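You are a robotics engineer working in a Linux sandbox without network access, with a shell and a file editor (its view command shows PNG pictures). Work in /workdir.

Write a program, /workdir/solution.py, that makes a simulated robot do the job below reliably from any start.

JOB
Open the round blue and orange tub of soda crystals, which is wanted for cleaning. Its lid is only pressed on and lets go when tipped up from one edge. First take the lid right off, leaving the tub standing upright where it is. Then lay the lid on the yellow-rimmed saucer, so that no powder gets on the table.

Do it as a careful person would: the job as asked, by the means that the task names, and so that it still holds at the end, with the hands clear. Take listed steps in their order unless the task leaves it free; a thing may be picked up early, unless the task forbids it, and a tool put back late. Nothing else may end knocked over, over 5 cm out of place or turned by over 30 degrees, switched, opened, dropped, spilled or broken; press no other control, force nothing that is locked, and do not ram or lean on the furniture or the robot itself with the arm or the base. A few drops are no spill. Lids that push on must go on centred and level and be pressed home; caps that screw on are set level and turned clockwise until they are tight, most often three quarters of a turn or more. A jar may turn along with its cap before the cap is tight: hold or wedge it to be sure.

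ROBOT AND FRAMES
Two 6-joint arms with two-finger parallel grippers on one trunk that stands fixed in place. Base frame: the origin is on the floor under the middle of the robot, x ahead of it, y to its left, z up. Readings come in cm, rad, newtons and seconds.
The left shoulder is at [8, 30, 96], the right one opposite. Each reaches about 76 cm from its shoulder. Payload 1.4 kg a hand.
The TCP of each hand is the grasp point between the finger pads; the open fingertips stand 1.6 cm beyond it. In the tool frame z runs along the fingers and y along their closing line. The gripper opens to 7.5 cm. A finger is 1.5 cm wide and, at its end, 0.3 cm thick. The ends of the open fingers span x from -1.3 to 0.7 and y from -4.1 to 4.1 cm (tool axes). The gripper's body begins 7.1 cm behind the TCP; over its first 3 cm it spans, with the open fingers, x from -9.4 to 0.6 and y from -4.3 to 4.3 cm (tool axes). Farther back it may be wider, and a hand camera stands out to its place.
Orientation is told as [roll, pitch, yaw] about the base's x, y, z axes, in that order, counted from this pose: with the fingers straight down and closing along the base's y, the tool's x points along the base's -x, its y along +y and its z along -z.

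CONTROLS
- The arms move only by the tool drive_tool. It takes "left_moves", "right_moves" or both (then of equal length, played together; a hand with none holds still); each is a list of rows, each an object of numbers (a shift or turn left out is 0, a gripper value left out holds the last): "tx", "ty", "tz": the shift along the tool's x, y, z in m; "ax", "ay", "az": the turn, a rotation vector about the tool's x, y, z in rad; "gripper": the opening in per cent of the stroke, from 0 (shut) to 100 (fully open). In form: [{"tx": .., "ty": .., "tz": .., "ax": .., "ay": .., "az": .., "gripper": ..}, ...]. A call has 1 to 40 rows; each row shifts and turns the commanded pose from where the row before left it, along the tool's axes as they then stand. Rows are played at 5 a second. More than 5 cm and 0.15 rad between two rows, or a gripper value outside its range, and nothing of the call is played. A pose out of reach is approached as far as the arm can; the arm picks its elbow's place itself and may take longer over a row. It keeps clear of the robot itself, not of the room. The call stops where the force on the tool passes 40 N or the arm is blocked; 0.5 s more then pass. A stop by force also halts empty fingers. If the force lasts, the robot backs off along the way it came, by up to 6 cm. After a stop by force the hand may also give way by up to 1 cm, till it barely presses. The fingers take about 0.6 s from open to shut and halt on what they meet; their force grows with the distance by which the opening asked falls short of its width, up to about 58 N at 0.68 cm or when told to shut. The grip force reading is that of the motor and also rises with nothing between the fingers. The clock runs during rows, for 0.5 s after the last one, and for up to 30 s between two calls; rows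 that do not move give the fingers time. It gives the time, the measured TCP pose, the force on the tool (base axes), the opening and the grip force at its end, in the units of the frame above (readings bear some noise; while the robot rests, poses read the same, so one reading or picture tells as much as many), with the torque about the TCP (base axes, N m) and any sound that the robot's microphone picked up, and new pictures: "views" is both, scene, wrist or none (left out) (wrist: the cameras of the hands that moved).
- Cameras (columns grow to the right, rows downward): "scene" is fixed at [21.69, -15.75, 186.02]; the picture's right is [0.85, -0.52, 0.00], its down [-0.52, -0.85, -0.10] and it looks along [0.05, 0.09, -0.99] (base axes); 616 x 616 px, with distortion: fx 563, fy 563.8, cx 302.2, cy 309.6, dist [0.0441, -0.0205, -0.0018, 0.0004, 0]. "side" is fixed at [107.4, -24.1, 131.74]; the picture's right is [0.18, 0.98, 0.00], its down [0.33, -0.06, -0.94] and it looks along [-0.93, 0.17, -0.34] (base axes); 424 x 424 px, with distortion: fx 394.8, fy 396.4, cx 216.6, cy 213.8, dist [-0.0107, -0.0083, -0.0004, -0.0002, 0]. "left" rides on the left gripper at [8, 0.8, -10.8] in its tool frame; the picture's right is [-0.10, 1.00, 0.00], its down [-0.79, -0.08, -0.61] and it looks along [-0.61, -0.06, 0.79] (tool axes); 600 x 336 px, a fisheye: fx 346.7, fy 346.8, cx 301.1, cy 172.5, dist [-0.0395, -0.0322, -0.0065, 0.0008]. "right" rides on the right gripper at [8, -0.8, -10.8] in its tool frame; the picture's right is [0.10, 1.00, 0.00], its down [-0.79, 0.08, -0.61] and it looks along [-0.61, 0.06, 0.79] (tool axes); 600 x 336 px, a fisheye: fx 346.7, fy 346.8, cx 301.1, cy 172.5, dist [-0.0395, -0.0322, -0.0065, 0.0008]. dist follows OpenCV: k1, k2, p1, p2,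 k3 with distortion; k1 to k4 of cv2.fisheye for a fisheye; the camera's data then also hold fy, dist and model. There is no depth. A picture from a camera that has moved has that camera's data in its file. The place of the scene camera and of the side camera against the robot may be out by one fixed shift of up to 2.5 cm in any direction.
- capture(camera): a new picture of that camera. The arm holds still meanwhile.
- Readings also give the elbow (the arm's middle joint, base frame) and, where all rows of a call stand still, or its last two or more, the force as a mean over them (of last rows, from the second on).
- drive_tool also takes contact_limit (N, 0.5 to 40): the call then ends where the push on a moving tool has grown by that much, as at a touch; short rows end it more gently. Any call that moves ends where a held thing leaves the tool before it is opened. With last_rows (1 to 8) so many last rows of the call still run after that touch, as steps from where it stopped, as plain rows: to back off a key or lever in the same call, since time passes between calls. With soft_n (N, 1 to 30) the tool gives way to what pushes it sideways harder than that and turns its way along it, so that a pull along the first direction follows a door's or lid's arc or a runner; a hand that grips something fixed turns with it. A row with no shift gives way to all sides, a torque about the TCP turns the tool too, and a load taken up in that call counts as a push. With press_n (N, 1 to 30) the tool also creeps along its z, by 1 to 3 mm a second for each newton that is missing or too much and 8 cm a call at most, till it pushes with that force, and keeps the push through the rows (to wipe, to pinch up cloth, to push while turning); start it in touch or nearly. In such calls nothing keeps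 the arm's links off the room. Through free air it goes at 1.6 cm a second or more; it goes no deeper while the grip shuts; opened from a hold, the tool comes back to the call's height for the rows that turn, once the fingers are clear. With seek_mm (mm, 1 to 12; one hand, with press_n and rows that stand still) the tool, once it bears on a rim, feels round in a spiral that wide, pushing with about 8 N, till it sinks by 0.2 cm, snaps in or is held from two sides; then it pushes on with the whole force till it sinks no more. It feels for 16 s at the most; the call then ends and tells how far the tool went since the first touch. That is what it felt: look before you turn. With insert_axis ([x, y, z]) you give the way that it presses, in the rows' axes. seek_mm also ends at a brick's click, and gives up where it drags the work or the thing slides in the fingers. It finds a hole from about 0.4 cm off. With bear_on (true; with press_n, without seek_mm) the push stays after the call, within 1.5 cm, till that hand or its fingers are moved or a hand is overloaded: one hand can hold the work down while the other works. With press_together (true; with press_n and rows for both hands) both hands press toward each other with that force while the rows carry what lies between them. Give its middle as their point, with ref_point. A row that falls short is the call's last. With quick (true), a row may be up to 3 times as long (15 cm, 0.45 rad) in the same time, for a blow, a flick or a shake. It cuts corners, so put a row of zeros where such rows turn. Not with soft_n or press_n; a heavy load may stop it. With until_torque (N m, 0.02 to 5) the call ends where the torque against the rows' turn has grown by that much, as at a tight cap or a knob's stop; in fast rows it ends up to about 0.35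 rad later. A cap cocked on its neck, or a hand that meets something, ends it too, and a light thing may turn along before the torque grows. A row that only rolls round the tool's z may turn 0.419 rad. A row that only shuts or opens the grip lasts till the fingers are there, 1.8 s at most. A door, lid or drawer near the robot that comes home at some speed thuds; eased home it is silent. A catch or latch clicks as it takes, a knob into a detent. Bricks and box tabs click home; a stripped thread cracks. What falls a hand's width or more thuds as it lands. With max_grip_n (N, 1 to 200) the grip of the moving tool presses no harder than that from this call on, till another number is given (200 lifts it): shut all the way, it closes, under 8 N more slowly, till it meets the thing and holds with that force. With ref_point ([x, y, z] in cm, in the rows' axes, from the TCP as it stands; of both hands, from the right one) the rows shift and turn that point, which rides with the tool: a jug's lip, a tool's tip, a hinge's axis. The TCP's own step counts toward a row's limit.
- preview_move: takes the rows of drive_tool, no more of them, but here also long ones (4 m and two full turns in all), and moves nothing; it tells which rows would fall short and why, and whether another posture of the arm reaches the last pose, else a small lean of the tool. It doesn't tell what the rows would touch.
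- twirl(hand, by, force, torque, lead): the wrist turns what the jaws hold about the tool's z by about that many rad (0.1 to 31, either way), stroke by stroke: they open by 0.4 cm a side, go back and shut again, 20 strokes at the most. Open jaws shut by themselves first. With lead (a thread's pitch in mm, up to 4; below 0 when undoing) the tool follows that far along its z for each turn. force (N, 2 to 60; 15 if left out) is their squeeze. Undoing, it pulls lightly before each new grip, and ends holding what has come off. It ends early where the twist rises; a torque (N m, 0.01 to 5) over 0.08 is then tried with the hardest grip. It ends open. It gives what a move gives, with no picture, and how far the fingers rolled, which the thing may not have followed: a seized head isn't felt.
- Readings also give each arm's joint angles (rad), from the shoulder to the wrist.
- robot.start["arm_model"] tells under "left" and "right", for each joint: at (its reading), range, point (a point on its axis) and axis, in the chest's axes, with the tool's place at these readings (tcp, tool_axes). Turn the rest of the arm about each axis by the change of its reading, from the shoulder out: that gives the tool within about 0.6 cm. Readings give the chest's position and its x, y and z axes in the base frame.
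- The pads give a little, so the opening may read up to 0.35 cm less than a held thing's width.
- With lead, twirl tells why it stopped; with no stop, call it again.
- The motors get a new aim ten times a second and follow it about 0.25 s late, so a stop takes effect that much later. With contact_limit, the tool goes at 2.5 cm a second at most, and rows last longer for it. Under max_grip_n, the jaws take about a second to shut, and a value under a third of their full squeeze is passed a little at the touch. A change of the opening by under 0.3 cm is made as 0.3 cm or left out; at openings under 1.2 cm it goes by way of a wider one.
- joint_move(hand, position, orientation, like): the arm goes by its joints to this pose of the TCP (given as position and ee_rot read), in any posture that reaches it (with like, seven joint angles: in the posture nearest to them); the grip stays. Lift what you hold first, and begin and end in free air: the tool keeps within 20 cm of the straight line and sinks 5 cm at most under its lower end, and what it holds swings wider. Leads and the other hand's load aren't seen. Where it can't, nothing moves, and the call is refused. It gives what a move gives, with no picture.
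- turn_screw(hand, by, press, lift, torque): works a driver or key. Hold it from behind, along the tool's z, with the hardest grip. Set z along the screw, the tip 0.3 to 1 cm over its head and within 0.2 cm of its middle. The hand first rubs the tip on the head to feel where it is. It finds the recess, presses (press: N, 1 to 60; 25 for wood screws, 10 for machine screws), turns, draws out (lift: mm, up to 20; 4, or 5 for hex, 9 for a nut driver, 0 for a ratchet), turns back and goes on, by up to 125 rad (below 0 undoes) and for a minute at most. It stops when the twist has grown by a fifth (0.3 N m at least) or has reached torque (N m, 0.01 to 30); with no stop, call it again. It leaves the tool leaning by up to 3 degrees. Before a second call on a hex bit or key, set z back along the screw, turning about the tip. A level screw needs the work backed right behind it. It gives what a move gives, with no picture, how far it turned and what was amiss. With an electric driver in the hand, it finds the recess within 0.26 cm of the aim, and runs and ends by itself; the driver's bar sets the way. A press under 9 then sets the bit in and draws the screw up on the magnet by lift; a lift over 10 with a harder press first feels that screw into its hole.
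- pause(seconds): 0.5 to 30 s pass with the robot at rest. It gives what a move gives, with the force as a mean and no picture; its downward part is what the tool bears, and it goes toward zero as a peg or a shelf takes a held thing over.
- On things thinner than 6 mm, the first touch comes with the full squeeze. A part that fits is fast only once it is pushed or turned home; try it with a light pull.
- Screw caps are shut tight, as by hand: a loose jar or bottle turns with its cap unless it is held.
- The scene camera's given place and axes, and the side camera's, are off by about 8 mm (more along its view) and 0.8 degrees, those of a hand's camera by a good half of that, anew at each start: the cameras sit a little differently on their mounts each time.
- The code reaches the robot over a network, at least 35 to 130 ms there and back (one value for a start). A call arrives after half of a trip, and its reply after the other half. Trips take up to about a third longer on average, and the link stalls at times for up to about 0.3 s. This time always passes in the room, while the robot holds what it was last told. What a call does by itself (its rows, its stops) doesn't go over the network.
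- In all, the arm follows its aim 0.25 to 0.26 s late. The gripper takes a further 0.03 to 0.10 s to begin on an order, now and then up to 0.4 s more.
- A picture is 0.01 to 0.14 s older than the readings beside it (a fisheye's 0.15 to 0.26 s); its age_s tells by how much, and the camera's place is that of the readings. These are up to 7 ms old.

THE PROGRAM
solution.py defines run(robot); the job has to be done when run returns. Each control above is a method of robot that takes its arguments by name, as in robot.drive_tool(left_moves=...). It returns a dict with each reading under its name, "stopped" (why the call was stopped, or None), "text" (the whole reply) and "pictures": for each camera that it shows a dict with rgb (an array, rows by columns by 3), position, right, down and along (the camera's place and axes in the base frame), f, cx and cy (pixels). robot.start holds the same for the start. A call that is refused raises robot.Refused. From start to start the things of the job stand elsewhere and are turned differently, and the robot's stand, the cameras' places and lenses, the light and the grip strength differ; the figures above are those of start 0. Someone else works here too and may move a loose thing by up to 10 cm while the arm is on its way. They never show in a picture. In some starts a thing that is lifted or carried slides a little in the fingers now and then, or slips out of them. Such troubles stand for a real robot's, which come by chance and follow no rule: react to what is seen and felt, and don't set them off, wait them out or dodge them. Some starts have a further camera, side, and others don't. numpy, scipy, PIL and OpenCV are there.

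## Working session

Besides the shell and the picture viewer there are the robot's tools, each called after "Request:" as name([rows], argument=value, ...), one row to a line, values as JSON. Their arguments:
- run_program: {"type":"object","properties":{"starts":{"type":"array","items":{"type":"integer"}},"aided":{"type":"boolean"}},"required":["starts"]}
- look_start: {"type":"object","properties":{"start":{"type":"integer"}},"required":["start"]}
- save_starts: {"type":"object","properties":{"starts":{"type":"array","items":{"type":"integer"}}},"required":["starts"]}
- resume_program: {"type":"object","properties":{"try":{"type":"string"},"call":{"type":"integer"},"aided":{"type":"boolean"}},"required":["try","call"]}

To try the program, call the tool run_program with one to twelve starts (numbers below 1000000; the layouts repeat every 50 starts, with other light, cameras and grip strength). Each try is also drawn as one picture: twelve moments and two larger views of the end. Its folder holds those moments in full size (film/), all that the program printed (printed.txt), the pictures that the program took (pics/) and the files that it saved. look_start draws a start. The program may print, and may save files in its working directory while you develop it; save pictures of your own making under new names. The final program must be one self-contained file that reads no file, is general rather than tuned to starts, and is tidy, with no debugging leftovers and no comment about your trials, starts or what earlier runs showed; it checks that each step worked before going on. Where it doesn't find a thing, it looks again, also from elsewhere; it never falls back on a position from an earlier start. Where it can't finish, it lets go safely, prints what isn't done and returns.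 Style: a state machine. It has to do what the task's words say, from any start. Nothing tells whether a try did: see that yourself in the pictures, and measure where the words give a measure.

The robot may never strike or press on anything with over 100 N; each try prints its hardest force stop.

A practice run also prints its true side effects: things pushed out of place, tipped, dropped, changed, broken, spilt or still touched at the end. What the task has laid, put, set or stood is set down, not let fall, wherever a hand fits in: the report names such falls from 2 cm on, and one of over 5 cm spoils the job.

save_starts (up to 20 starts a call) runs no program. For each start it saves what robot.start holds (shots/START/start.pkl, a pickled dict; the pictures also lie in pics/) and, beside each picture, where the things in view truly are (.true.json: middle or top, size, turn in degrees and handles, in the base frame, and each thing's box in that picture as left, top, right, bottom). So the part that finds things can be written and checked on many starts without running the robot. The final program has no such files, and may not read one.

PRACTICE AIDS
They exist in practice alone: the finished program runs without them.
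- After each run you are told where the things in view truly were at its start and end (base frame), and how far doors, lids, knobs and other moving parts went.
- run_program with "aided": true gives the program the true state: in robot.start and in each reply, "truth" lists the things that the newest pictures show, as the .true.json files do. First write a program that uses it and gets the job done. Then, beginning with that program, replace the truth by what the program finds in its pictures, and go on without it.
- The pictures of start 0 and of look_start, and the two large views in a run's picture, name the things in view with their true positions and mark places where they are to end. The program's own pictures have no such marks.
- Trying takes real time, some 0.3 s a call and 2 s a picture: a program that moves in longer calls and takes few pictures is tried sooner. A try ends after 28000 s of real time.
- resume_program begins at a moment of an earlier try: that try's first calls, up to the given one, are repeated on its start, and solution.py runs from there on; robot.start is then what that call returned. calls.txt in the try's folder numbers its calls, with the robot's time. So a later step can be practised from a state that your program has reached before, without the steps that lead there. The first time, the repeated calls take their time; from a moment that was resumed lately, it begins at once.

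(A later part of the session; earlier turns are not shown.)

```bash
cd /workdir && cat src/c_kin.py src/d_plan.py
```

```text
# ---------------------------------------------------------------- the arms

class Kinematics:
    """A swivel, three parallel pitch joints, and a wrist whose yaw and roll axes meet."""

    STRAIGHT = np.array([0, 0, np.pi / 2, 0, np.pi / 2, 0])

    def __init__(self, start, hand):
        model, chest = start["arm_model"][hand], np.array(start["chest axes"])
        self.at = np.array(model["at"])[JOINTS]
        self.low, self.high = np.array(model["range"])[JOINTS].T
        self.axis = unit(np.array(model["axis"])[JOINTS] @ chest)
        self.point = start["chest position"] + np.array(model["point"])[JOINTS] @ chest
        self.tcp = start["chest position"] + np.array(model["tcp"]) @ chest
        self.tool = Rotation.from_matrix((np.array(model["tool_axes"]) @ chest).T).as_matrix()

        position, self.straight, points, axes = self.chain(self.STRAIGHT)
        wrist = points[4] + axes[4] * (axes[4] @ (points[5] - points[4]))
        self.wrist = self.straight.T @ (wrist - position)
        self.signs = np.sign([axes[0, 2], axes[1, 1], axes[2, 1], axes[3, 1], axes[4, 2], axes[5, 0]])
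        self.links = np.diff(np.vstack([points[:4], wrist]), axis=0) @ [1j, 0, 1]
        self.stretched = np.pi / 2 - np.angle(self.links[2] / self.links[1])

    def chain(self, q):
        """The tool's position and axes, and a point and the axis of each joint."""
        rotation, shift, points, axes = np.eye(3), np.zeros(3), [], []
        for point, axis, angle in zip(self.point, self.axis, q - self.at):
            points.append(rotation @ point + shift)
            axes.append(rotation @ axis)
            rotation = rotation @ turn(axis * angle)
            shift = points[-1] - rotation @ point
        return rotation @ self.tcp + shift, rotation @ self.tool, np.array(points), np.array(axes)

    def pose(self, q):
        return self.chain(q)[:2]

    def solve(self, position, axes, least_bend=-np.inf):
        """The joint angles for a pose, whatever their limits; too far bends the elbow backward."""
        reach = position + axes @ self.wrist - self.point[0]
        swivel = azimuth_of(reach)
        pitch, yaw, roll = Rotation.from_matrix(
            turn(-swivel * UP) @ axes @ self.straight.T).as_euler("YZX")
        foot, upper, fore, hand = self.links
        goal = reach[2] + 1j * np.hypot(*reach[:2]) - foot - hand * np.exp(1j * pitch)
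        cosine = (abs(goal) ** 2 - abs(upper) ** 2 - abs(fore) ** 2) / (2 * abs(upper * fore))
        bend = np.arccos(max(cosine, -1)) if cosine < 1 else -np.arccosh(cosine)
        elbow = max(bend, least_bend) - np.angle(fore / upper)
        shoulder = np.angle(goal / (upper + fore * np.exp(1j * elbow)))
        angles = [swivel, shoulder, elbow, pitch - shoulder - elbow, yaw, roll]
        return self.STRAIGHT + self.signs * angles

    def margin(self, q):
        """How far the joints are from their limits, a stretched elbow and a locked wrist."""
        bend = q[2] - self.stretched
        return min(*(q - self.low), *(self.high - q), bend * abs(bend) - 0.03, np.sin(q[4]) - 0.2)

    def reaches(self, q, room):
        return np.all(q > self.low + room) and np.all(q < self.high - room) and q[2] > self.stretched

    def give(self, q, force, point=TIP):
        """By how much the soft joints must be aimed beyond q to push so at a point of the tool."""
        position, tool, points, axes = self.chain(q)
        return np.cross(axes, position + tool @ point - points) @ force / 100 / STIFFNESS

    def strain(self, q, aim, most_lag=10.5, most_force=27.0):
        """How hard the arm is held off its aim; well past 1 the robot takes it for blocked."""
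        position, _, points, axes = self.chain(q)
        levers, lag = np.cross(axes, position - points), self.pose(aim)[0] - position
        force = 100 * np.linalg.solve(levers.T @ (levers / STIFFNESS[:, None]), lag)
        return max(np.linalg.norm(lag) / most_lag, np.sqrt(np.linalg.norm(force) / most_force))

    def balls(self, q):
        """Centres and radii of balls that stand for the hand and the forearm."""
        position, tool, points, _ = self.chain(q)
        forearm = np.linspace(points[3], points[2], 4)
        return np.vstack([position + HULL[:, :3] @ tool.T, forearm]), np.r_[HULL[:, 3], [3.3] * 4]

    def lowest(self, q):
        centres, radii = self.balls(q)
        return (centres[:, 2] - radii).min()


class Arm:
    """One arm: its readings, its aim, and what its camera has told about its errors."""

    def __init__(self, robot, hand):
        self.robot, self.hand = robot, hand
        self.kin = Kinematics(robot.start, hand)
        self.read(robot.start)
        self.aim = self.q
        self.home = np.array([self.q[0], -0.12, 1.52, 1.35, np.pi / 2, 0.0])  # raised and drawn back
        self.holds_lid = False
        self.offset = np.zeros(3)  # a thing's place in the readings, against that in the layout
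        self.lean = np.eye(3)  # turns true directions into those of the readings
        self.mount = np.zeros(3)  # the camera's true place against its given one, tool axes
        self.finger_views = []
        self.calibrate(Picture(robot.start["pictures"][hand]))

    def read(self, reply):
        self.position = np.array(reply[f"{self.hand}_position"])
        self.axes = Rotation.from_euler("xyz", reply[f"{self.hand}_ee_rot"]).as_matrix() @ FINGERS_DOWN
        self.tip = self.position + self.axes @ TIP
        self.q = np.array(reply[f"{self.hand}_joint angles"])[JOINTS]
        self.width = reply[f"{self.hand}_width"]

    def calibrate(self, picture):
        """Place the camera on its mount by where it sees the open fingers."""
        self.finger_views.append((picture, self.position, self.axes, self.width))
        self.mount = np.zeros(3)
        for step, count in ((0.08, 19), (0.025, 4)):
            line = np.arange(-count, count + 1) * step
            shifts = self.mount + lattice(line, line, line[1::2]) @ picture.axes @ self.axes
            self.mount = shifts[sum(finger_match(*v, shifts) for v in self.finger_views).argmax()]

    def picture(self):
        data = self.robot.capture(camera=self.hand)["pictures"][self.hand]
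        if self.width > STROKE - 0.5 and len(self.finger_views) < 2:
            self.calibrate(Picture(data))
        picture = Picture(data)
        picture.position += self.axes @ self.mount
        finger = np.vstack([FINGER, [[0.8, 2.4, -7], [-9, 0, -7]]]) + [0, self.width / 2, 0]
        body = np.array([[x, y, z] for x in (1.5, -9) for y in (-6, 6) for z in (-6.6, -9)])
        parts = [finger, finger * [1, -1, 1], body] + [HELD_LID] * self.holds_lid
        for part in parts:
            picture.hide(self.position + part @ self.axes.T)
        return picture

    def feels_lid(self):
        return 0.5 < self.width < 1.4

    def locate(self, picture, outline, guess, span):
        """Where a level thing is in the arm's readings, or None; also learns how these lean."""
        fit = search(picture, outline, self.apparent(guess), self.lean @ UP, span)
        if fit is None:
            return None
        self.lean = turn(np.cross(UP, fit.normal))
        return self.actual(fit.top)

    def apparent(self, point):
        return self.tip + self.lean @ (point - self.tip)

    def actual(self, point):
        return self.tip + self.lean.T @ (point - self.tip)

    def solve(self, tip, axes, least_bend=-np.inf):
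        """The joint readings at which the fingertips are at `tip` and the tool truly has `axes`."""
        return self.kin.solve(tip - self.lean @ axes @ TIP, self.lean @ axes, least_bend)

    def angles(self, tip, axes):
        """The same for a pose that has to be in reach."""
        q = self.solve(tip, axes)
        if not self.kin.reaches(q, -0.05):
            raise Setback(f"the {self.hand} arm does not reach")
        return q

    def straight(self, tip, axes):
        """Aims that take the fingertips along a line, leading each joint by its friction."""
        here = self.lean.T @ self.axes
        swing = turn_vector(axes @ here.T)
        parts = np.linspace(0, 1, int(np.linalg.norm(tip - self.tip) / 2) + 2)
        poses = [(self.tip + f * (tip - self.tip), turn(f * swing) @ here) for f in parts]
        line = np.array([self.solve(*pose, LEAST_BEND) for pose in poses])
        steps, lead = np.diff(line, axis=0), self.aim - self.q
        ways = np.clip(steps / 0.002, -1, 1)
        leads = ways * np.clip(np.sign(steps) * lead, FRICTION_LAG, 2 * FRICTION_LAG)
        return list(line[1:] + self.q - line[0] + leads)

    def shifted(self, shift):
        """The aim for moving the hand a little while it keeps pushing as it does."""
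        here, there = (self.kin.solve(self.position + s, self.axes, LEAST_BEND) for s in (0, shift))
        return self.aim + there - here

    def overhead(self, goal, floor):
        """Aims that lead to `goal` with the whole hand above `floor` on the way."""
        path, start = [self.aim], self.kin.pose(self.aim)
        for rise in np.arange(1.5, floor - self.kin.lowest(self.aim) + 1.5, 1.5):
            q = self.kin.solve(start[0] + rise * UP, start[1])
            if not self.kin.reaches(q, 0.03):
                break
            path.append(q)
        for q in np.linspace(path[-1], goal, 14)[:-1]:
            while self.kin.lowest(q) < floor and q[1] > self.kin.low[1] + 0.1:
                q[1] -= 0.01
            path.append(q)
        return path + [goal]

    def course(self, path, pace):
        """A path cut fine, and how many rows it takes to get to each of its points."""
        path = np.clip([self.aim, *path], self.kin.low + 0.01, self.kin.high - 0.01)
        fine = np.vstack([self.aim, *(np.linspace(a, b, 4)[1:] for a, b in zip(path, path[1:]))])
        poses = [self.kin.pose(q) for q in fine]
        steps = [max(np.linalg.norm(b[0] - a[0]) / pace,
                     np.linalg.norm(turn_vector(b[1] @ a[1].T)) / 0.11, 1e-6)
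                 for a, b in zip(poses, poses[1:])]
        return fine, np.r_[0, np.cumsum(steps)]

    def rows(self, aims, width):
        poses, rows = [self.kin.pose(q) for q in (self.aim, *aims)], []
        for (a, axes), (b, then) in zip(poses, poses[1:]):
            step = np.r_[axes.T @ (b - a) / 100, turn_vector(axes.T @ then)]
            rows.append(dict(zip(("tx", "ty", "tz", "ax", "ay", "az"), step.tolist())))
            if width is not None:
                rows[-1]["gripper"] = float(np.clip(100 * width / STROKE, 0, 100))
        return rows


class Arms:
    """Both arms, driven alone or together along paths of joint angles."""

    def __init__(self, robot):
        self.robot = robot
        self.both = [Arm(robot, hand) for hand in HANDS]

    def drive(self, paths, widths=None, pace=3.5, rest=1, **options):
        courses = {arm: arm.course(path, pace) for arm, path in paths.items()}
        count = max(int(np.ceil(rows[-1])) for _, rows in courses.values())
        parts = np.r_[np.linspace(0, 1, max(count, 1) + 1)[1:], [1] * rest]
        for chunk in np.array_split(parts, (len(parts) + 39) // 40):
            moves = {}
            for arm, (fine, rows) in courses.items():
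                aims = np.column_stack([np.interp(chunk * rows[-1], rows, joint) for joint in fine.T])
                moves[f"{arm.hand}_moves"] = arm.rows(aims, (widths or {}).get(arm))
                arm.aim = aims[-1]
            reply = self.robot.drive_tool(**moves, **options)
            for arm in self.both:
                arm.read(reply)
                if reply["stopped"]:
                    arm.aim = arm.q
            if reply["stopped"]:
                raise Setback(reply["stopped"])

    def reset(self, arm):
        """Set the robot's commanded pose to the arm's aim; a stop leaves the two apart."""
        position, axes = arm.kin.pose(arm.aim)
        orientation = Rotation.from_matrix(axes @ FINGERS_DOWN).as_euler("xyz")
        try:
            arm.read(self.robot.joint_move(hand=arm.hand, position=position.tolist(),
                                           orientation=orientation.tolist(),
                                           like=np.insert(arm.aim, 2, 0).tolist()))
        except self.robot.Refused as refusal:
            print(f"The {arm.hand} arm's aim stays uncertain: {refusal}")

    def settle(self, poses, tolerance=0.25, **options):
        """Bring the fingertips to their poses, making up for sag and friction."""
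        for _ in range(4):
            paths = {arm: arm.straight(tip, axes) for arm, (tip, axes) in poses.items()
                     if np.linalg.norm((arm.tip - tip) * [0.6, 0.6, 1]) > tolerance}
            if paths:
                self.drive(paths, **options)

    def grip(self, arm, width, **options):
        self.drive({arm: []}, {arm: width}, **options)


# ---------------------------------------------------------------- planning

# The squeeze asked for, the lag and the force that an arm's strain is measured against, the
# prying arm's upward push, and its jaws' stroke.
Attempt = namedtuple("Attempt", "squeeze lag force lift stroke")
ATTEMPTS = (Attempt(12.0, 8.9, 21.0, 3.0, 2.0),
            Attempt(16.5, 10.0, 36.0, 3.5, 2.3),
            Attempt(21.0, 10.8, 60.0, 4.0, 2.6))
LIGHT_HOLD, EASING = Attempt(6.0, 10.0, 36.0, 0.0, 0.0), 2.5  # for a tub at the end of the reach
USUAL_SQUEEZE, AMPLE_SQUEEZE = 14.0, 18.0
PRY_DEPTH, PRY_WIDTH, PRY_LEAN = 2.25, 0.4, np.radians(7)
SWAYS = np.radians([0, 8, 16])
BRACE_DOWNWARD = 0.3
BRACES = ((36, 3.4, 0.0), (32, 3.2, 0.1), (28, 3.0, 0.4))  # dip in degrees, depth, drawback
BRACE_LOOKOUTS = ((48, 7.5, 11.7), (40, 6.5, 12.3), (32, 5.5, 12.8))  # dip in degrees, up, back
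PINCH_DEPTH, PINCH_WIDTH, OVERHANG, GRIP = 0.4, 3.0, 2.8, 30
DRAW_RISE = 3.6  # enough for the far edge of a lid that sags in the pinch to clear the tub's rim
CARRY_RISE = 7.0
LAY_SHORT = 2.0  # how far before the saucer's middle the fingertips set the lid down
LAY_LEAD = 0.5  # how far beyond that middle the lid then is; it slides back when let go
LAY_DIP, LEAVE_DIP = np.radians([14, 38])
LEAVE_WIDTH = 3.5
LEAVE_PATH = ((1.8, -0.1), (2.4, 4.2))  # how far up and back the opened hand goes from the lid
STANDOFF = 2.6
CLUTTER_HEIGHT = 5.0  # small things may stand about unseen


@dataclass
class Layout:
    """The top of the tub's lid and the middle of the saucer's rim."""
    tub: np.ndarray
    saucer: np.ndarray
    seating: Seating

    def crowding(self, centres, radii):
        """How near these balls come to the table, the things and the trunk; inf if they touch."""
        heights = centres[:, 2] - (self.tub[2] - TUB_HEIGHT)
        rooms = [heights, np.maximum(centres[:, 0] - 15, centres[:, 2] - 103)]
        for middle, radius, height in ((self.tub, LID_RADIUS, TUB_HEIGHT),
                                       (self.saucer, SAUCER_RADIUS + 2, SAUCER_HEIGHT)):
            outside = np.linalg.norm(level(centres - middle), axis=1) - radius
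            rooms.append(np.maximum(outside, heights - height))
        room = (np.array(rooms) - radii).min()
        beyond = level(centres - self.tub) @ (self.saucer - self.tub) < 0
        stoop = (CLUTTER_HEIGHT - heights + radii)[beyond].max(initial=0)
        return np.inf if room < 0.5 else 0.4 * max(3.0 - room, 0) ** 2 + stoop


def read_layout(picture, earlier):
    """The layout that a fixed camera shows, or None."""
    discs = find_discs(picture, SURVEY_HEIGHT)[:2]
    if len(discs) < 2:
        return None
    lid, saucer = sorted(discs, key=lambda disc: -disc.band)
    tub = lid.placed(LID_RADIUS)
    if earlier:
        if abs(tub[2] - earlier.tub[2]) > TUB_HEIGHT / 2:
            return None
        tub = lid.at_height(earlier.tub[2])
    return Layout(tub, saucer.at_height(tub[2] - TUB_HEIGHT + SAUCER_HEIGHT), Seating())


@dataclass
class Approach:
    """How a hand meets the tub's wall."""
    arm: Arm
    ahead: np.ndarray  # the way it comes
    push: np.ndarray  # its force for each newton of squeeze
    axes: np.ndarray
    depth: float  # under the top of the lid
    width: float

    @property
    def distance(self):
        """How far before the tub's axis the fingertips touch."""
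        aside = self.width / 2 * np.cross(UP, self.ahead) @ self.axes[:, 1]
        return np.sqrt(wall_radius(self.depth) ** 2 - aside ** 2)

    def pose(self, top, gap=0.0):
        corner = self.axes[:, 0] * TIP_HALF_WIDTH * np.clip(8 * self.ahead @ self.axes[:, 0], -1, 1)
        return top - (self.distance + gap) * self.ahead - self.depth * UP - corner, self.axes

    def slack(self, top):
        """How far the fingertips are below their height."""
        return self.pose(top)[0][2] - self.arm.tip[2]

    def is_at(self, top):
        """Whether the fingertips are at the tub rather than on their way to it."""
        return abs(self.slack(top)) < 4 and flat_distance(self.arm.tip, self.pose(top)[0]) < 5

    def lookout(self, top, scale):
        """A pose above the things from which the hand's camera has the tub in view."""
        x, y, z = self.axes.T
        if abs(y[2]) > 0.5:
            views = [(9.5 * UP - 10.5 * unit(level(z)) + 2 * unit(level(x)), self.axes)]
        else:
            views = [(up * UP - back * self.ahead, level_grip(azimuth_of(z), np.radians(dip)))
                     for dip, up, back in BRACE_LOOKOUTS]
        easier = np.sign(np.cross(z, top - self.arm.kin.point[0])[2]) * UP
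        swings = [turn(angle * easier) for angle in np.arange(0, 0.6, 0.08)]
        poses = [(top + size * swing @ place, swing @ axes)
                 for size in (scale, 1.0) for place, axes in views for swing in swings]
        return max(poses, key=lambda pose: min(self.arm.kin.margin(self.arm.solve(*pose)), 0.15))

    def give(self, q):
        """The joints' give for each newton of squeeze, whose level part aims at the tub's axis."""
        kin, axis = self.arm.kin, TIP + self.distance * self.ahead @ self.axes
        return kin.give(q, level(self.push), axis) + kin.give(q, self.push[2] * UP)

    def hardship(self, layout):
        top = layout.tub
        return hardship(self.arm, layout, [self.pose(top), self.pose(top, STANDOFF + 0.5)], self.give)


def hardship(arm, layout, poses, give=None):
    """How badly the poses suit an arm, the first being that of its work."""
    kin, cost = arm.kin, 0.0
    for index, (tip, axes) in enumerate(poses):
        q = arm.solve(tip + arm.offset, axes)
        margin = kin.margin(q)
        if margin < -0.5:
            return np.inf
        if index == 0:
            centres, radii = kin.balls(q)
            centres = tip + (centres[1:] - centres[0]) @ arm.lean
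            cost += layout.crowding(centres, radii[1:])
        if index == 0 and give:
            loaded = q + USUAL_SQUEEZE * give(q)
            margin = min(margin, kin.margin(loaded) + 0.1)
            most = USUAL_SQUEEZE / max(kin.strain(q, loaded), 0.1)
            cost += 0.03 * max(AMPLE_SQUEEZE - most, 0) ** 2
        cost += 20 * max(0.3 - margin, 0) ** 2 + 60 * max(0.03 - margin, 0)
    return cost


def awkwardness(slant):
    return slant ** 2 + 8 * max(abs(slant) - 0.53, 0)


def pry_ways(arm, azimuth):
    """Approaches, with their drawbacks, in which only the pad of the lower finger meets the wall."""
    inward = heading(azimuth)
    for slant in np.radians([0, 10, -10, 20, -20, 30, -30, 36, -36]):
        for sway in SWAYS[:3 if slant else 1]:
            y = unit(UP - inward * np.tan(PRY_LEAN) + np.cross(UP, inward) * np.tan(sway) * np.sign(slant))
            z = heading(azimuth + slant)
            z = unit(z - UP * (z @ y) / y[2])
            for side in (1, -1):
                axes = np.column_stack([np.cross(side * y, z), side * y, z])
                yield awkwardness(slant) + (4 * sway) ** 2, Approach(arm, inward, inward, axes, PRY_DEPTH, PRY_WIDTH)


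def brace_ways(arm, azimuth):
    """Approaches, with their drawbacks, in which the wall lies between the wide open fingertips."""
    push = heading(azimuth) - BRACE_DOWNWARD * UP
    for slant in np.radians([0, 10, -10, 20, -20, 30, -30, 38, -38]):
        for dip, depth, drawback in BRACES:
            ahead, axes = heading(azimuth + slant), level_grip(azimuth + slant, np.radians(dip))
            yield drawback + awkwardness(slant), Approach(arm, ahead, push, axes, depth, STROKE)


def pinch_ways(arm, side, lid):
    """Approaches, with their drawbacks, to where the lid stands out from the wall."""
    for azimuth in np.radians(np.arange(-150, 151, 7.5)):
        ahead, axes = heading(azimuth), side_grip(azimuth, 0.04, side)
        depth = PINCH_DEPTH - LID_RADIUS * lid.slope @ ahead
        drawback = np.hypot(*lid.shift[:2]) - lid.overhang(ahead) + 30 * max(-lid.overhang(ahead), 0)
        yield drawback, Approach(arm, ahead, np.zeros(3), axes, depth, PINCH_WIDTH)


def dislike(way, failed):
    """The drawback of an approach for being like those that have failed."""
    return sum(1.5 for f in failed if (f.arm, f.width) == (way.arm, way.width) and f.ahead @ way.ahead > 0.97)


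def best_way(ways, layout, failed, bound=np.inf):
    best = np.inf, None
    for cost, way in ways:
        cost += dislike(way, failed)
        if cost < min(best[0], bound):
            cost += way.hardship(layout)
            if cost < best[0]:
                best = cost, way
    return best


def plan_clamp(arms, layout, failed):
    """The prying and the bracing hand's approaches, from opposite sides of the tub."""
    best = np.inf, None
    for azimuth in np.radians(np.arange(-155, -24, 5)):
        sides = list(zip(arms, (azimuth, azimuth + np.pi)))
        for prying, bracing in (sides, sides[::-1]):
            cost, brace = best_way(brace_ways(*bracing), layout, failed, best[0])
            if cost < best[0]:
                extra, pry = best_way(pry_ways(*prying), layout, failed, best[0] - cost)
                if cost + extra < best[0]:
                    best = cost + extra, (pry, brace)
    if best[1] is None:
        raise Setback("the hands cannot get at the tub from two sides")
    return best[1]


@dataclass
class Laying:
    """How a hand that holds the lid by its rim comes at the saucer."""
    azimuth: float
    side: float

    def pose(self, saucer, rise, dip=0.0, back=0.0):
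        """The pose with the lid over the saucer's middle and the fingertips `rise` over its rim."""
        tip = saucer - (LAY_SHORT + back) * heading(self.azimuth) + rise * UP
        return tip, side_grip(self.azimuth, dip, self.side)


def plan_lay(arm, layout, side):
    best, saucer = (np.inf, None), layout.saucer
    for azimuth in np.radians(np.arange(-120, 121, 10)):
        lay = Laying(azimuth, side)
        coming = [lay.pose(saucer, 3.0, LAY_DIP), lay.pose(saucer, 6.0), lay.pose(saucer, 16.0)]
        leaving = [lay.pose(saucer, rise, LEAVE_DIP, back) for rise, back in LEAVE_PATH[::-1]]
        cost = hardship(arm, layout, coming) + hardship(arm, layout, leaving)
        facing = heading(azimuth) @ unit(saucer - layout.tub)
        cost += max(facing, 0) * max(34 - flat_distance(saucer, layout.tub), 0) / 8
        if cost < best[0]:
            best = cost, lay
    return best


def plan_pinch(arms, layout, failed):
    """The approach of the hand that is to take the lid by its rim and carry it."""
    best = np.inf, None
    for arm in arms:
        for side in (1, -1):
            laying, _ = plan_lay(arm, layout, side)
            cost, pinch = best_way(pinch_ways(arm, side, layout.seating), layout, failed, best[0] - laying if laying < np.inf else 0)
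            if laying + cost < best[0]:
                best = laying + cost, (pinch,)
    if best[1] is None:
        raise Setback("no hand can take the lid to the saucer")
    return best[1]
```

```bash
cd /workdir && sed -n 1,330p src/e_job.py
```

```text
# ---------------------------------------------------------------- the job

class Job:
    """The state machine: each state is a method that returns the next one, or None at the end."""

    def __init__(self, robot):
        self.robot = robot
        self.arms = Arms(robot)
        self.layout = None
        self.ways = ()  # the approaches in use
        self.failed = []  # approaches that came to nothing
        self.attempt = 0  # the index of the attempt that is next
        self.squeeze = 0.0
        self.loads = {}  # by how much each arm is aimed into the tub for that squeeze
        self.eased = False
        self.tub_seen = None  # the tub as the working hand's camera last saw it
        self.seat = None  # where the fingertips took the lid
        self.laying = None
        self.saucer = None  # its place in the readings of the arm that carries the lid
        self.lid_loose = self.lid_off = self.lid_laid = False
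        self.setbacks = []

    # ------------------------------------------------------------ moving

    def top(self, arm):
        return self.layout.tub + arm.offset

    def travel(self, goals, widths=None):
        """Move over the things to these joint angles; an arm without a goal goes home."""
        paths = {}
        for arm in self.arms.both:
            floor = self.top(arm)[2] + 3.5 if self.layout else arm.kin.lowest(arm.home)
            if arm in goals or np.abs(arm.aim - arm.home).max() > 0.05:
                paths[arm] = arm.overhead(goals.get(arm, arm.home), floor)
        if paths:
            self.arms.drive(paths, widths)

    def park(self, swing=0.0):
        goals = {arm: arm.home + [swing * np.sign(arm.kin.point[0, 1]), 0, 0, 0, 0, 0]
                 for arm in self.arms.both}
        self.travel(goals)
        for arm in goals:
            self.arms.reset(arm)

    def move_to(self, gap, **options):
        """Take the fingertips straight to this distance from the tub's wall."""
        self.arms.drive({way.arm: way.arm.straight(*way.pose(self.top(way.arm), gap))
                         for way in self.ways}, **options)

    def mend_heights(self):
        """Bring fingertips that are too high or too low to their heights on the tub."""
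        self.arms.settle({way.arm: (way.arm.tip + way.slack(self.top(way.arm)) * UP, way.axes)
                          for way in self.ways}, 0.45, pace=0.5)

    def touch(self, gap):
        """Line the fingertips up by sight, then bring them slowly to the wall."""
        for way in self.ways:
            for _ in range(3):
                change = self.find_tub(way.arm, 2.5)
                self.arms.settle({way.arm: way.pose(self.top(way.arm), 1.8)}, 0.4)
                if change < 0.5:
                    break
        self.arms.settle({way.arm: way.pose(self.top(way.arm), 0.9) for way in self.ways}, pace=1.0)
        self.move_to(gap, pace=0.4)
        self.mend_heights()

    def back_off(self, gap):
        """Take the hands from the tub, lowering them first so that a raised lid is not dragged."""
        self.mend_heights()
        self.move_to(gap, pace=1.0)

    def next_attempt(self):
        """The attempt that is next, made gentler for each time that an arm was stopped."""
        attempt, stops = ATTEMPTS[self.attempt], sum("blocked" in s for s in self.setbacks)
        if stops:
            return attempt._replace(force=ATTEMPTS[0].force * 0.9 ** (stops - 1), lift=0.0)
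        return attempt

    def strains(self, loads, attempt):
        """Whether aiming the arms so much farther into the tub is more than one of them bears."""
        return any(arm.kin.strain(arm.q, arm.aim + load, attempt.lag, attempt.force) > 1
                   for arm, load in loads.items())

    def press(self, attempt):
        """Squeeze the tub's wall between the two hands, as hard as asked or as they can."""
        brace, touches = self.ways[1], [way.arm.tip for way in self.ways]
        self.squeeze, self.loads = 0.0, {way.arm: 0.0 for way in self.ways}
        for step in [3.0] * 7 + [1.5, 0.75]:
            force = self.squeeze + step
            loads = {way.arm: force * way.give(way.arm.q) for way in self.ways}
            more = {arm: load - self.loads[arm] for arm, load in loads.items()}
            if force > attempt.squeeze or self.strains(more, attempt):
                continue
            self.arms.drive({arm: [arm.aim + load] for arm, load in more.items()}, rest=0)
            self.squeeze, self.loads = force, loads
            if brace.slack(self.top(brace.arm)) > 0.8:
                brace.push = level(brace.push)
            if any(flat_distance(way.arm.tip, tip) > 2.2 for way, tip in zip(self.ways, touches)):
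                self.relax(pace=3.5)
                raise Setback("the tub slides between the hands")

    def relax(self, pace=1.0):
        self.arms.drive({arm: [arm.aim - load] for arm, load in self.loads.items()}, pace=pace, rest=0)

    def take_rim(self, arm):
        self.arms.grip(arm, 0.0, max_grip_n=GRIP, rest=2)
        if not arm.feels_lid():
            raise Setback("the fingers missed the lid's rim")

    def carry_to(self, arm, tip, axes):
        """Take the lid, held level and clear of the tub, to this pose."""
        self.arms.drive({arm: arm.overhead(arm.angles(tip, axes), self.top(arm)[2] + 2)}, pace=2.0)

    # ------------------------------------------------------------ looking

    def view(self, camera):
        return Picture(self.robot.capture(camera=camera)["pictures"][camera])

    def fixed_views(self):
        return (self.view(c) for c in ("scene", "side") if c in self.robot.start["pictures"])

    def clear_views(self):
        """Pictures of the fixed cameras with the arms parked, then with them swung aside."""
        for swing in (0.0, 0.3):
            self.park(swing)
            yield from self.fixed_views()

    def find_tub(self, arm, span):
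        """Correct the tub's place by the hand's camera; gives the size of the correction."""
        picture, before, shift = arm.picture(), self.top(arm), self.layout.seating.shift
        if self.lid_loose and span > NEAR:
            self.layout.seating = seating(picture, arm.apparent(before), arm.lean @ UP, span)
        top = arm.locate(picture, self.layout.seating.outline, before, span)
        if top is None:
            raise Setback("the tub and its lid are not where they were")
        arm.offset = top - self.layout.tub
        return np.linalg.norm(top - before) + 2 * np.linalg.norm(self.layout.seating.shift - shift)

    def sight(self, plan):
        """Plan the approaches, look at the tub from their lookouts, and plan anew from the sight."""
        scale = 1 + 0.2 * (len(self.setbacks) % 3)
        for look in range(4):
            self.ways = plan(self.arms.both, self.layout, self.failed)
            goals = {way.arm: way.arm.angles(*way.lookout(self.top(way.arm), scale))
                     for way in self.ways}
            self.travel(goals, {way.arm: way.width if look else STROKE for way in self.ways})
            if max([self.find_tub(way.arm, FAR) for way in self.ways]) < 2.0 and look:
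                break
        self.move_to(STANDOFF, widths={way.arm: way.width for way in self.ways}, pace=1.5)

    def tub_at_hand(self, arm):
        return fit_outline(arm.picture(), self.layout.seating.outline, arm.apparent(self.top(arm)),
                           arm.lean @ UP)

    def lid_gap(self, arm):
        """How far the lid's near edge stands above its seat on the tub; nan if that is unclear."""
        picture, tub = arm.picture(), self.tub_seen
        body = fit_outline(picture, body_outline, tub.top, tub.normal, slack=0.5, lean=0.04)
        return lid_rise(picture, body) if body.share > 0.5 else np.nan

    # ------------------------------------------------------------ states: loosening the lid

    def survey(self):
        """Find the tub and the saucer."""
        for picture in self.clear_views():
            layout = read_layout(picture, self.layout)
            if layout:
                moved = level(layout.tub - (self.layout or layout).tub)
                for arm in self.arms.both:  # the hands' own cameras have followed a small drift
                    arm.offset -= moved if np.linalg.norm(moved) < 3.0 else level(arm.offset)
                self.layout = layout
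                return self.sight_lid if self.lid_loose else self.sight_tub
        raise Setback("the saucer and the tub with its lid are not both in view")

    def sight_tub(self):
        self.sight(plan_clamp)
        return self.clamp

    def clamp(self):
        """Take the tub between the two hands."""
        attempt = self.next_attempt()
        self.touch(0.0)
        loads = {way.arm: attempt.squeeze * way.give(way.arm.q) for way in self.ways}
        if self.strains(loads, attempt) and not self.eased:
            return self.ease
        self.press(attempt)
        return self.pry

    def ease(self):
        """Draw the tub a finger's breadth nearer if the arms are too stretched to squeeze it."""
        self.eased, arms = True, [way.arm for way in self.ways]
        self.press(LIGHT_HOLD)
        shift = EASING * unit(level(arms[0].kin.point[0] - self.layout.tub))
        self.arms.drive({arm: [arm.shifted(shift)] for arm in arms}, pace=0.4)
        for arm in arms:
            arm.offset += 0.7 * shift
        self.relax()
        self.back_off(STANDOFF + 0.5)
        return self.sight_tub

    def pry(self):
        """Open the jaws under the lid's skirt so that its edge comes up, and ease it down again."""
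        way, attempt = self.ways[0], self.next_attempt()
        self.attempt = (self.attempt + 1) % len(ATTEMPTS)
        arm, clamped = way.arm, way.arm.aim
        for lift in np.arange(min(attempt.lift, 0.35 * self.squeeze), 0, -0.4):
            lifting = arm.shifted(0.25 * UP) + arm.kin.give(arm.q, lift * UP)
            if arm.kin.strain(arm.q, lifting, attempt.lag, attempt.force) < 1.13:
                self.arms.drive({arm: [lifting]}, {arm: PRY_WIDTH + 0.5}, rest=0)
                break
        self.tub_seen = self.tub_at_hand(arm)
        slack = np.clip(way.slack(self.top(arm)) + 0.3, -0.4, 0.8)
        width = PRY_WIDTH + 0.5 + attempt.stroke + slack
        for further in (0.0, 0.5):
            self.lid_loose = True  # if the stroke is cut short, a pull at the lid has to tell
            self.arms.grip(arm, width + further, rest=0)
            self.lid_loose = self.lid_gap(arm) > 0.14
            if self.lid_loose:
                break
        self.arms.drive({arm: [clamped]}, {arm: PRY_WIDTH}, rest=0)
        return self.unclamp

    def unclamp(self):
        self.relax()
        self.back_off(STANDOFF + 0.5)
        if self.lid_loose:
            self.ways = ()
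            return self.survey
        if self.attempt:
            return self.clamp
        raise Setback("the lid does not let go")

    # ------------------------------------------------------------ states: moving the lid

    def sight_lid(self):
        self.sight(plan_pinch)
        return self.pinch

    def pinch(self):
        """Take the loose lid by as much as it stands out from the tub's wall."""
        way = self.ways[0]
        overhang = min(self.layout.seating.overhang(way.ahead), OVERHANG)
        if overhang < -0.3:
            raise Setback("the lid's rim does not stand out toward the hand")
        self.touch(-0.2 - overhang)
        self.take_rim(way.arm)
        self.seat = way.arm.tip
        return self.free if overhang < OVERHANG - 0.7 else self.lift

    def free(self):
        """Raise the lid a little and see to it that the tub stays behind."""
        way = self.ways[0]
        arm, askew = way.arm, self.layout.seating.overhang(way.ahead) > 0.6
        self.tub_seen = self.tub_at_hand(arm)
        for rise, back in ((1.4, 0.0), (1.8, 0.15), (2.2, 0.3), (2.8, 0.3)):
            tip = self.seat + rise * UP - back * way.ahead  # the lower finger must not rub the wall
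            self.arms.drive({arm: arm.straight(tip, way.axes)}, pace=0.5)
            if arm.tip[2] > self.seat[2] + 1.1 and (askew or self.lid_gap(arm) > 0.5):
                return self.draw
        self.arms.drive({arm: arm.straight(self.seat, way.axes)}, pace=0.5)
        self.lid_loose = False
        raise Setback("the lid does not come off")

    def draw(self):
        """Draw the lid out over the tub's rim and rest it there."""
        way, seating = self.ways[0], self.layout.seating
        arm, back = way.arm, self.seat - (OVERHANG - seating.overhang(way.ahead)) * way.ahead
        for tip in (self.seat, back):
            self.arms.drive({arm: arm.straight(tip + DRAW_RISE * UP, way.axes)}, pace=0.7)
        self.arms.settle({arm: (back + 0.4 * UP, way.axes)}, 0.3, pace=0.5)
        self.arms.grip(arm, PINCH_WIDTH)
        before = self.tub_seen.top - seating.shift
        if body_shift(arm.picture(), before, self.tub_seen.normal, -way.ahead) > OVERHANG / 2:
            self.arms.drive({arm: arm.straight(self.seat, way.axes)}, pace=0.5)
            raise Setback("the tub has come along with the lid")
        return self.regrip

    def regrip(self):
        """Take the lid again, now with the fingers well over and under it."""
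        way = self.ways[0]
        arm, deep = way.arm, self.seat - 0.1 * way.ahead - 0.2 * UP
        for back in (flat_distance(arm.tip, deep), 0.0):
            self.arms.settle({arm: (deep - back * way.ahead, way.axes)}, 0.3, pace=0.7)
        self.take_rim(arm)
        return self.lift

    def lift(self):
        way = self.ways[0]
        way.arm.holds_lid = self.lid_off = True
        self.arms.drive({way.arm: way.arm.straight(self.seat + CARRY_RISE * UP, way.axes)}, pace=0.8)
        return self.carry

    def carry(self):
        """Bring the lid over the saucer as the hand's camera shows it."""
        arm = self.ways[0].arm
        _, self.laying = plan_lay(arm, self.layout, np.sign(arm.axes[2, 1]))
        if self.laying is None:
            raise Setback("the hand cannot get at the saucer")
        self.saucer = self.layout.saucer + arm.offset
        self.carry_to(arm, *self.laying.pose(self.saucer, TUB_HEIGHT - SAUCER_HEIGHT + CARRY_RISE))
        self.arms.drive({arm: arm.straight(*self.laying.pose(self.saucer, 12.0))}, pace=1.5)
        for rise, span in ((9.0, FAR), (6.0, NEAR)):
            saucer = arm.locate(arm.picture(), saucer_outline, self.saucer, span)
            if saucer is None:
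                raise Setback("the saucer is not where it was")
            self.saucer = saucer
            self.arms.settle({arm: self.laying.pose(saucer, rise)}, 0.4, pace=1.5)
        self.layout.saucer[:2] = (self.saucer - arm.offset)[:2]
        return self.line_up

    def line_up(self):
        """Tip the lid toward the saucer and centre it as the camera overhead shows the two."""
        arm, ahead, rise = self.ways[0].arm, heading(self.laying.azimuth), 4.2
        unseen = "the saucer does not show under the lid"  # a second time, the hand's camera decides
        for _ in range(4):
            self.arms.settle({arm: self.laying.pose(self.saucer, rise, LAY_DIP)}, 0.3, pace=1.0)
            if not arm.feels_lid():
                raise Setback("the lid has slipped from the fingers")
            stray = lid_stray(self.view("scene"), self.layout.saucer, rise, unit(UP + LAY_DIP * ahead))
            if stray is None and unseen not in self.setbacks:
                raise Setback(unseen)
            if stray is None or np.linalg.norm(stray - LAY_LEAD * ahead) < 0.9:
                return self.lay
            self.saucer = self.saucer - (stray - LAY_LEAD * ahead)
        raise Setback("the lid does not come over the saucer's middle")

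    def lay(self):
        """Set the lid's far edge down on the saucer; whatever stops the hand ends the descent."""
```

```bash
cd /workdir && sed -n 330,800p src/e_job.py
```

```text
        """Set the lid's far edge down on the saucer; whatever stops the hand ends the descent."""
        arm, pose = self.ways[0].arm, self.laying.pose
        with suppress(Setback):
            self.arms.drive({arm: arm.straight(*pose(self.saucer, 2.4, LAY_DIP))}, pace=0.5)
        return self.release

    def release(self):
        """Open, and let the lid's near edge slide down off the lower finger."""
        arm, pose = self.ways[0].arm, self.laying.pose
        arm.holds_lid = False
        self.arms.grip(arm, LEAVE_WIDTH)
        for rise, back in LEAVE_PATH:
            self.arms.drive({arm: arm.straight(*pose(self.saucer, rise, LEAVE_DIP, back))}, pace=0.5)
        return self.check

    def check(self):
        """See where the lid has come to lie; one that is back on the tub is taken again."""
        self.ways = ()
        for picture in self.clear_views():
            if find_lid(picture, self.layout.tub, UP, 4.0) is not None:
                self.lid_off = False
                return self.survey
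            stray = lid_stray(picture, self.layout.saucer, 0.6)
            if stray is not None and np.linalg.norm(stray) < 3.0:
                self.lid_laid = True
                return self.finish
        self.setbacks.append("the lid shows neither on the saucer nor on the tub")
        return self.finish

    def finish(self):
        self.park()

    # ------------------------------------------------------------ states: after a setback

    def recover(self):
        """Get the hands clear of the things and begin again with a fresh look."""
        if any(arm.holds_lid and arm.feels_lid() for arm in self.arms.both):
            return self.bring_back
        self.failed += self.ways
        try:
            for way in self.ways:
                way.arm.holds_lid = False
                self.arms.grip(way.arm, way.width)
            if any(way.is_at(self.top(way.arm)) for way in self.ways):
                self.back_off(STANDOFF + OVERHANG * self.lid_loose)
        finally:
            self.ways = ()
        if self.lid_laid or len(self.setbacks) >= MOST_SETBACKS:
            return self.finish
        return self.check if self.lid_off else self.survey

    def bring_back(self):
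        """Hold the lid over the tub again and look for the saucer anew."""
        way = self.ways[0]
        self.carry_to(way.arm, self.seat + CARRY_RISE * UP, way.axes)
        if self.setbacks[-2:-1] != self.setbacks[-1:] and len(self.setbacks) < MOST_SETBACKS:
            for picture in self.fixed_views():
                for disc in find_discs(picture, SURVEY_HEIGHT):
                    saucer = disc.at_height(self.layout.saucer[2])
                    if (flat_distance(saucer, self.layout.tub) > LID_RADIUS + SAUCER_RADIUS - 1
                            and abs(disc.placed(SAUCER_RADIUS)[2] - saucer[2]) < 5):
                        self.layout.saucer = saucer
                        return self.carry
        return self.put_back

    def put_back(self):
        """Set the lid down on the tub where it was taken."""
        way = self.ways[0]
        self.arms.drive({way.arm: way.arm.straight(self.seat + 0.3 * UP, way.axes)}, pace=0.5)
        way.arm.holds_lid = self.lid_off = False
        return self.recover


def run(robot):
    job = Job(robot)
    state = job.survey
    while state is not None:
        try:
            state = state()
        except (Setback, robot.Refused) as setback:
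            job.setbacks.append(str(setback))
            state = job.recover if len(job.setbacks) < MOST_SETBACKS + 4 else None
    if not job.lid_laid:
        undone = "lay the lid" if job.lid_off else "take the lid off the tub and lay it"
        print(f"Not done: {undone} on the saucer ({job.setbacks[-1]}).")
```

```bash
cd /workdir && cat dev/f_inj.py && cat pl.sh && cat dev/dbg.py | head -120 && ls runs | tail -14
```

```text
import os, re
_m = re.search(r'start(\d+)', os.getcwd()); VARIANT, LAY = divmod(int(_m[1]), 50); VARIANT %= 10
SUM.append(f'var{VARIANT}')
DIR = heading(LAY * 2.4)
COUNT = {}
def _after(name, nth, fn):
    g = getattr(Job, name)
    def h(s, *a, **k):
        v = g(s, *a, **k); COUNT[name] = COUNT.get(name, 0) + 1
        if COUNT[name] == nth: print('   INJECT', name, DIR); fn(s)
        return v
    setattr(Job, name, h)
def _tub(s): s.layout.tub = s.layout.tub + 9.5 * DIR
def _sau(s): s.layout.saucer = s.layout.saucer + 9.5 * DIR
def _late(s): s.saucer = s.saucer + 8 * DIR; s.layout.saucer = s.layout.saucer + 8 * DIR
if VARIANT == 0: _after('survey', 1, _tub)
if VARIANT == 1: _after('survey', 2, _sau)
if VARIANT == 2: _after('survey', 2, _tub)
if VARIANT == 3:
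    _mv = Job.move_to
    def move_to(s, gap, **k):
        if 'widths' in k and not COUNT:
            COUNT['x'] = 1; print('   INJECT descent', DIR)
            for a in s.arms.both: a.offset = a.offset + 4.5 * DIR
        return _mv(s, gap, **k)
    Job.move_to = move_to
if VARIANT == 4: _after('carry', 1, _late)
if VARIANT == 5:
    _loc = Arm.locate
    def locate(s, p, outline, *a):
        if outline is saucer_outline:
            COUNT['s'] = COUNT.get('s', 0) + 1
            if COUNT['s'] <= 2: return None
        return _loc(s, p, outline, *a)
    Arm.locate = locate
#!/bin/sh
# pl.sh RUN_START [pattern] [width]: compact log, e.g. pl.sh 17_4
d=/workdir/runs/$(printf %03d ${1%_*})_start${1#*_}; f=$d/log.txt; [ -f $f ] || f=$d/printed.txt
if [ -n "$S" ]; then e='s/ soda\[[^]]*\]t[0-9]*y[-0-9]*//'; else e='s/ sauc\[[^]]*\]t[0-9]*y[-0-9]*//'; fi
sed -e "$e" -e 's/\(\.[0-9][0-9]\)[0-9]*/\1/g' -e 's/  */ /g' -e 's/\[ /[/g' -e 's/ \]/]/g' $f | grep -E "${2:-.}" | cut -c1-${3:-200}


# ------------------------------------------------ dev logging
import pickle, time
np.set_printoptions(precision=2, suppress=True, linewidth=200)
LAST = {}
_print = print; LOG = []
def print(*a):
    t = ' '.join(str(x) for x in a); LOG.append(t)
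    if t.startswith(('Not done', '!')): _print(t[:150])
def _truth(r):
    t = r.get('truth')
    if not t: return ''
    if isinstance(t, dict): t = t.get('things', t)
    LAST.update({x['name']: x for x in t}); T = {x['name']: x for x in t}
    return ' '.join(f"{k[:4]}{T[k]['centre']}t{T[k]['tilt']}y{T[k]['yaw']:.0f}" for k in ('soda crystals tub', 'lid', 'saucer') if k in T).replace(', ', ',')
class Spy:
    def __init__(s, robot): s.r = robot; s.start = robot.start; s.Refused = robot.Refused; s.n = 0
    def __getattr__(s, k): return getattr(s.r, k)
    def capture(s, **kw):
        r = s.r.capture(**kw); s.n += 1; print(f'  #{s.n} cap', kw['camera'], _truth(r)); return r
    def joint_move(s, **kw):
        s.n += 1; return s.r.joint_move(**kw)
    def drive_tool(s, **kw):
        r = s.r.drive_tool(**kw); s.n += 1; s.last = r; s.kw = kw
        snd = [l for l in r['text'].split('\n') if 'sound' in l.lower() or 'short' in l.lower()]
        if r['stopped'] or snd: print(f'  #{s.n} STOP', r['stopped'], snd)
        return r
JL = []
_drive = Arms.drive
def drive(s, paths, widths=None, **kw):
    before = {a: (a.aim.copy(), a.q.copy()) for a in paths}
    try: _drive(s, paths, widths, **kw)
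    finally:
        for a in paths: JL.append(dict(n=s.robot.n, hand=a.hand, aim0=before[a][0], q0=before[a][1], aim=a.aim.copy(), q=a.q.copy(), path=np.array(paths[a]), F=s.robot.last[a.hand + '_wrist_force']))
        r = s.robot.last; o = f"  #{s.robot.n} t{r['time_s']:.0f}"
        for a in paths:
            p, R = a.kin.pose(a.aim)
            o += f" | {a.hand[0]} {a.tip} e{a.position - p} w{a.width:.2f} F{np.round(r[a.hand + '_wrist_force']).astype(int)} m{a.kin.margin(a.q):.2f}"
        print(o, _truth(r))
Arms.drive = drive
def _pack(p):
    if not hasattr(p, 'pk'): p.pk = {**{k: v for k, v in p.__dict__.items() if k not in ('rgb', 'hidden', 'channels', 'darkest')}, 'rgb': cv2.imencode('.png', p.rgb.astype(np.uint8))[1], 'hidden': cv2.imencode('.png', p.hidden)[1]}
    return p.pk
_fit = fit_outline
FITS = []
def fit_outline(picture, outline, top, normal=UP, *aa, **kw):
    f = _fit(picture, outline, top, normal, *aa, **kw)
    print(f'     fit {outline.__name__[:-8] or 'tub'} {f.top} d{f.top - top} n{np.degrees(f.normal[:2])} {f.found} {f.share:.2f}')
    FITS.append(dict(n=ROBOT.n, outline=outline.__name__, seat=getattr(outline, '__self__', None) and (outline.__self__.shift, outline.__self__.slope), top=top, normal=normal, kw=kw, fit=(f.top, f.normal, f.found, f.share), pic=_pack(picture), truth=dict(LAST)))
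    return f
def _wrap(cls, name):
    g = getattr(cls, name)
    def h(*a, **k):
        v = g(*a, **k); print('     ' + name, v); return v
    setattr(cls, name, h)
_wrap(Arm, 'locate'); _wrap(Job, 'lid_gap')
def push_of(arm):
    G = np.column_stack([arm.kin.give(arm.q, e) for e in np.eye(3)]); w = 1 / FRICTION_LAG
    return np.linalg.lstsq(G * w[:, None], (arm.aim - arm.q) * w, rcond=None)[0]
_clamp = Job.press
def clamp(s, at):
    v = _clamp(s, at); SUM.extend('E' * (at.stroke == 0)); s.sq = s.squeeze; print('   SQUEEZE', s.sq, [(push_of(w.arm).round(0), round(float(w.arm.kin.strain(w.arm.q, w.arm.aim)), 2)) for w in s.ways]); return v
Job.press = clamp
_pry = Job.pry
SUM = []
def pry(s):
    v = _pry(s); print('   POPPED', s.lid_loose, s.sq); SUM.append(f"Q{s.sq:.0f}{'+' if s.lid_loose else '-'}"); return v
Job.pry = pry
_pc = plan_clamp
def _desc(a): return f"{a.arm.hand} in {np.degrees(azimuth_of(a.ahead)):.0f} hd {np.degrees(azimuth_of(a.axes[:,2])):.0f} dip {-np.degrees(np.arcsin(a.axes[2,2])):.0f} s{a.axes[2,1]:.2f} off{a.arm.offset}"
def plan_clamp(arms, layout, *a):
    r = _pc(arms, layout, *a); print('   PLAN', layout.tub, layout.saucer, _desc(r[0]), '|', _desc(r[1]), [round(w.hardship(layout), 1) for w in r]); return r
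_pp = plan_pinch
def plan_pinch(arms, layout, *a):
    r = _pp(arms, layout, *a); print('   PLAN', layout.tub, layout.saucer, _desc(r[0])); return r
_fd = find_discs
def find_discs(p, *a):
    r = _fd(p, *a); print('     discs', [(d.centre[:2].round(1), round(float(d.radius), 2), round(float(d.score), 2), round(float(d.band))) for d in r]); return r
_seating = seating
def seating(*a):
    v = _seating(*a); print('     seating', v.shift, np.degrees(v.slope)); return v
def _state(name):
    g = getattr(Job, name)
    def h(s):
        print(name)
        try: return g(s)
        except Setback as e: print('! ' + name + ':', str(e)[:60]); raise
    setattr(Job, name, h)
def _states():
    for n in 'survey sight_tub clamp pry unclamp sight_lid pinch free draw regrip lift carry line_up lay release check finish recover bring_back put_back ease'.split():
        if hasattr(Job, n): _state(n)
def _result():
    if 'lid' not in LAST: return ''
    L, S = LAST['lid'], LAST['saucer']; return f"lid off {flat_distance(L['centre'], S['centre']):.1f} z{L['centre'][2]} t{L['tilt']} n{ROBOT.n}"
_run = run
def run(robot):
    global ROBOT
    _states(); ROBOT = Spy(robot); print(_truth(robot.start))
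    try: _run(ROBOT)
    except Exception:
        import traceback; print('! ' + traceback.format_exc()[-140:]); LOG.append(traceback.format_exc())
    finally: print('!', *SUM, _result()); open('log.txt', 'w').write('\n'.join(LOG) + '\n'); pickle.dump(FITS, open('fits.pkl', 'wb')); pickle.dump(JL, open('joints.pkl', 'wb'))

_ls = lid_stray
def lid_stray(*a):
    v = _ls(*a); t = ''
    if 'lid' in LAST: t = (np.array(LAST['lid']['centre']) - LAST['saucer']['centre'])
    print('     stray', v, 'true', t); return v
_fm = find_marks
def find_marks(*a):
    v = _fm(*a); print('     marks', v[0], round(float(v[1]), 2)); return v

_bs = body_shift
def body_shift(*a):
    v = _bs(*a); print('     body_shift', round(float(v), 2)); return v
049_start52
049_start71
050_start131
050_start132
050_start183
050_start184
050_start227
050_start235
050_start27
050_start278
050_start279
050_start28
050_start79
050_start80
```

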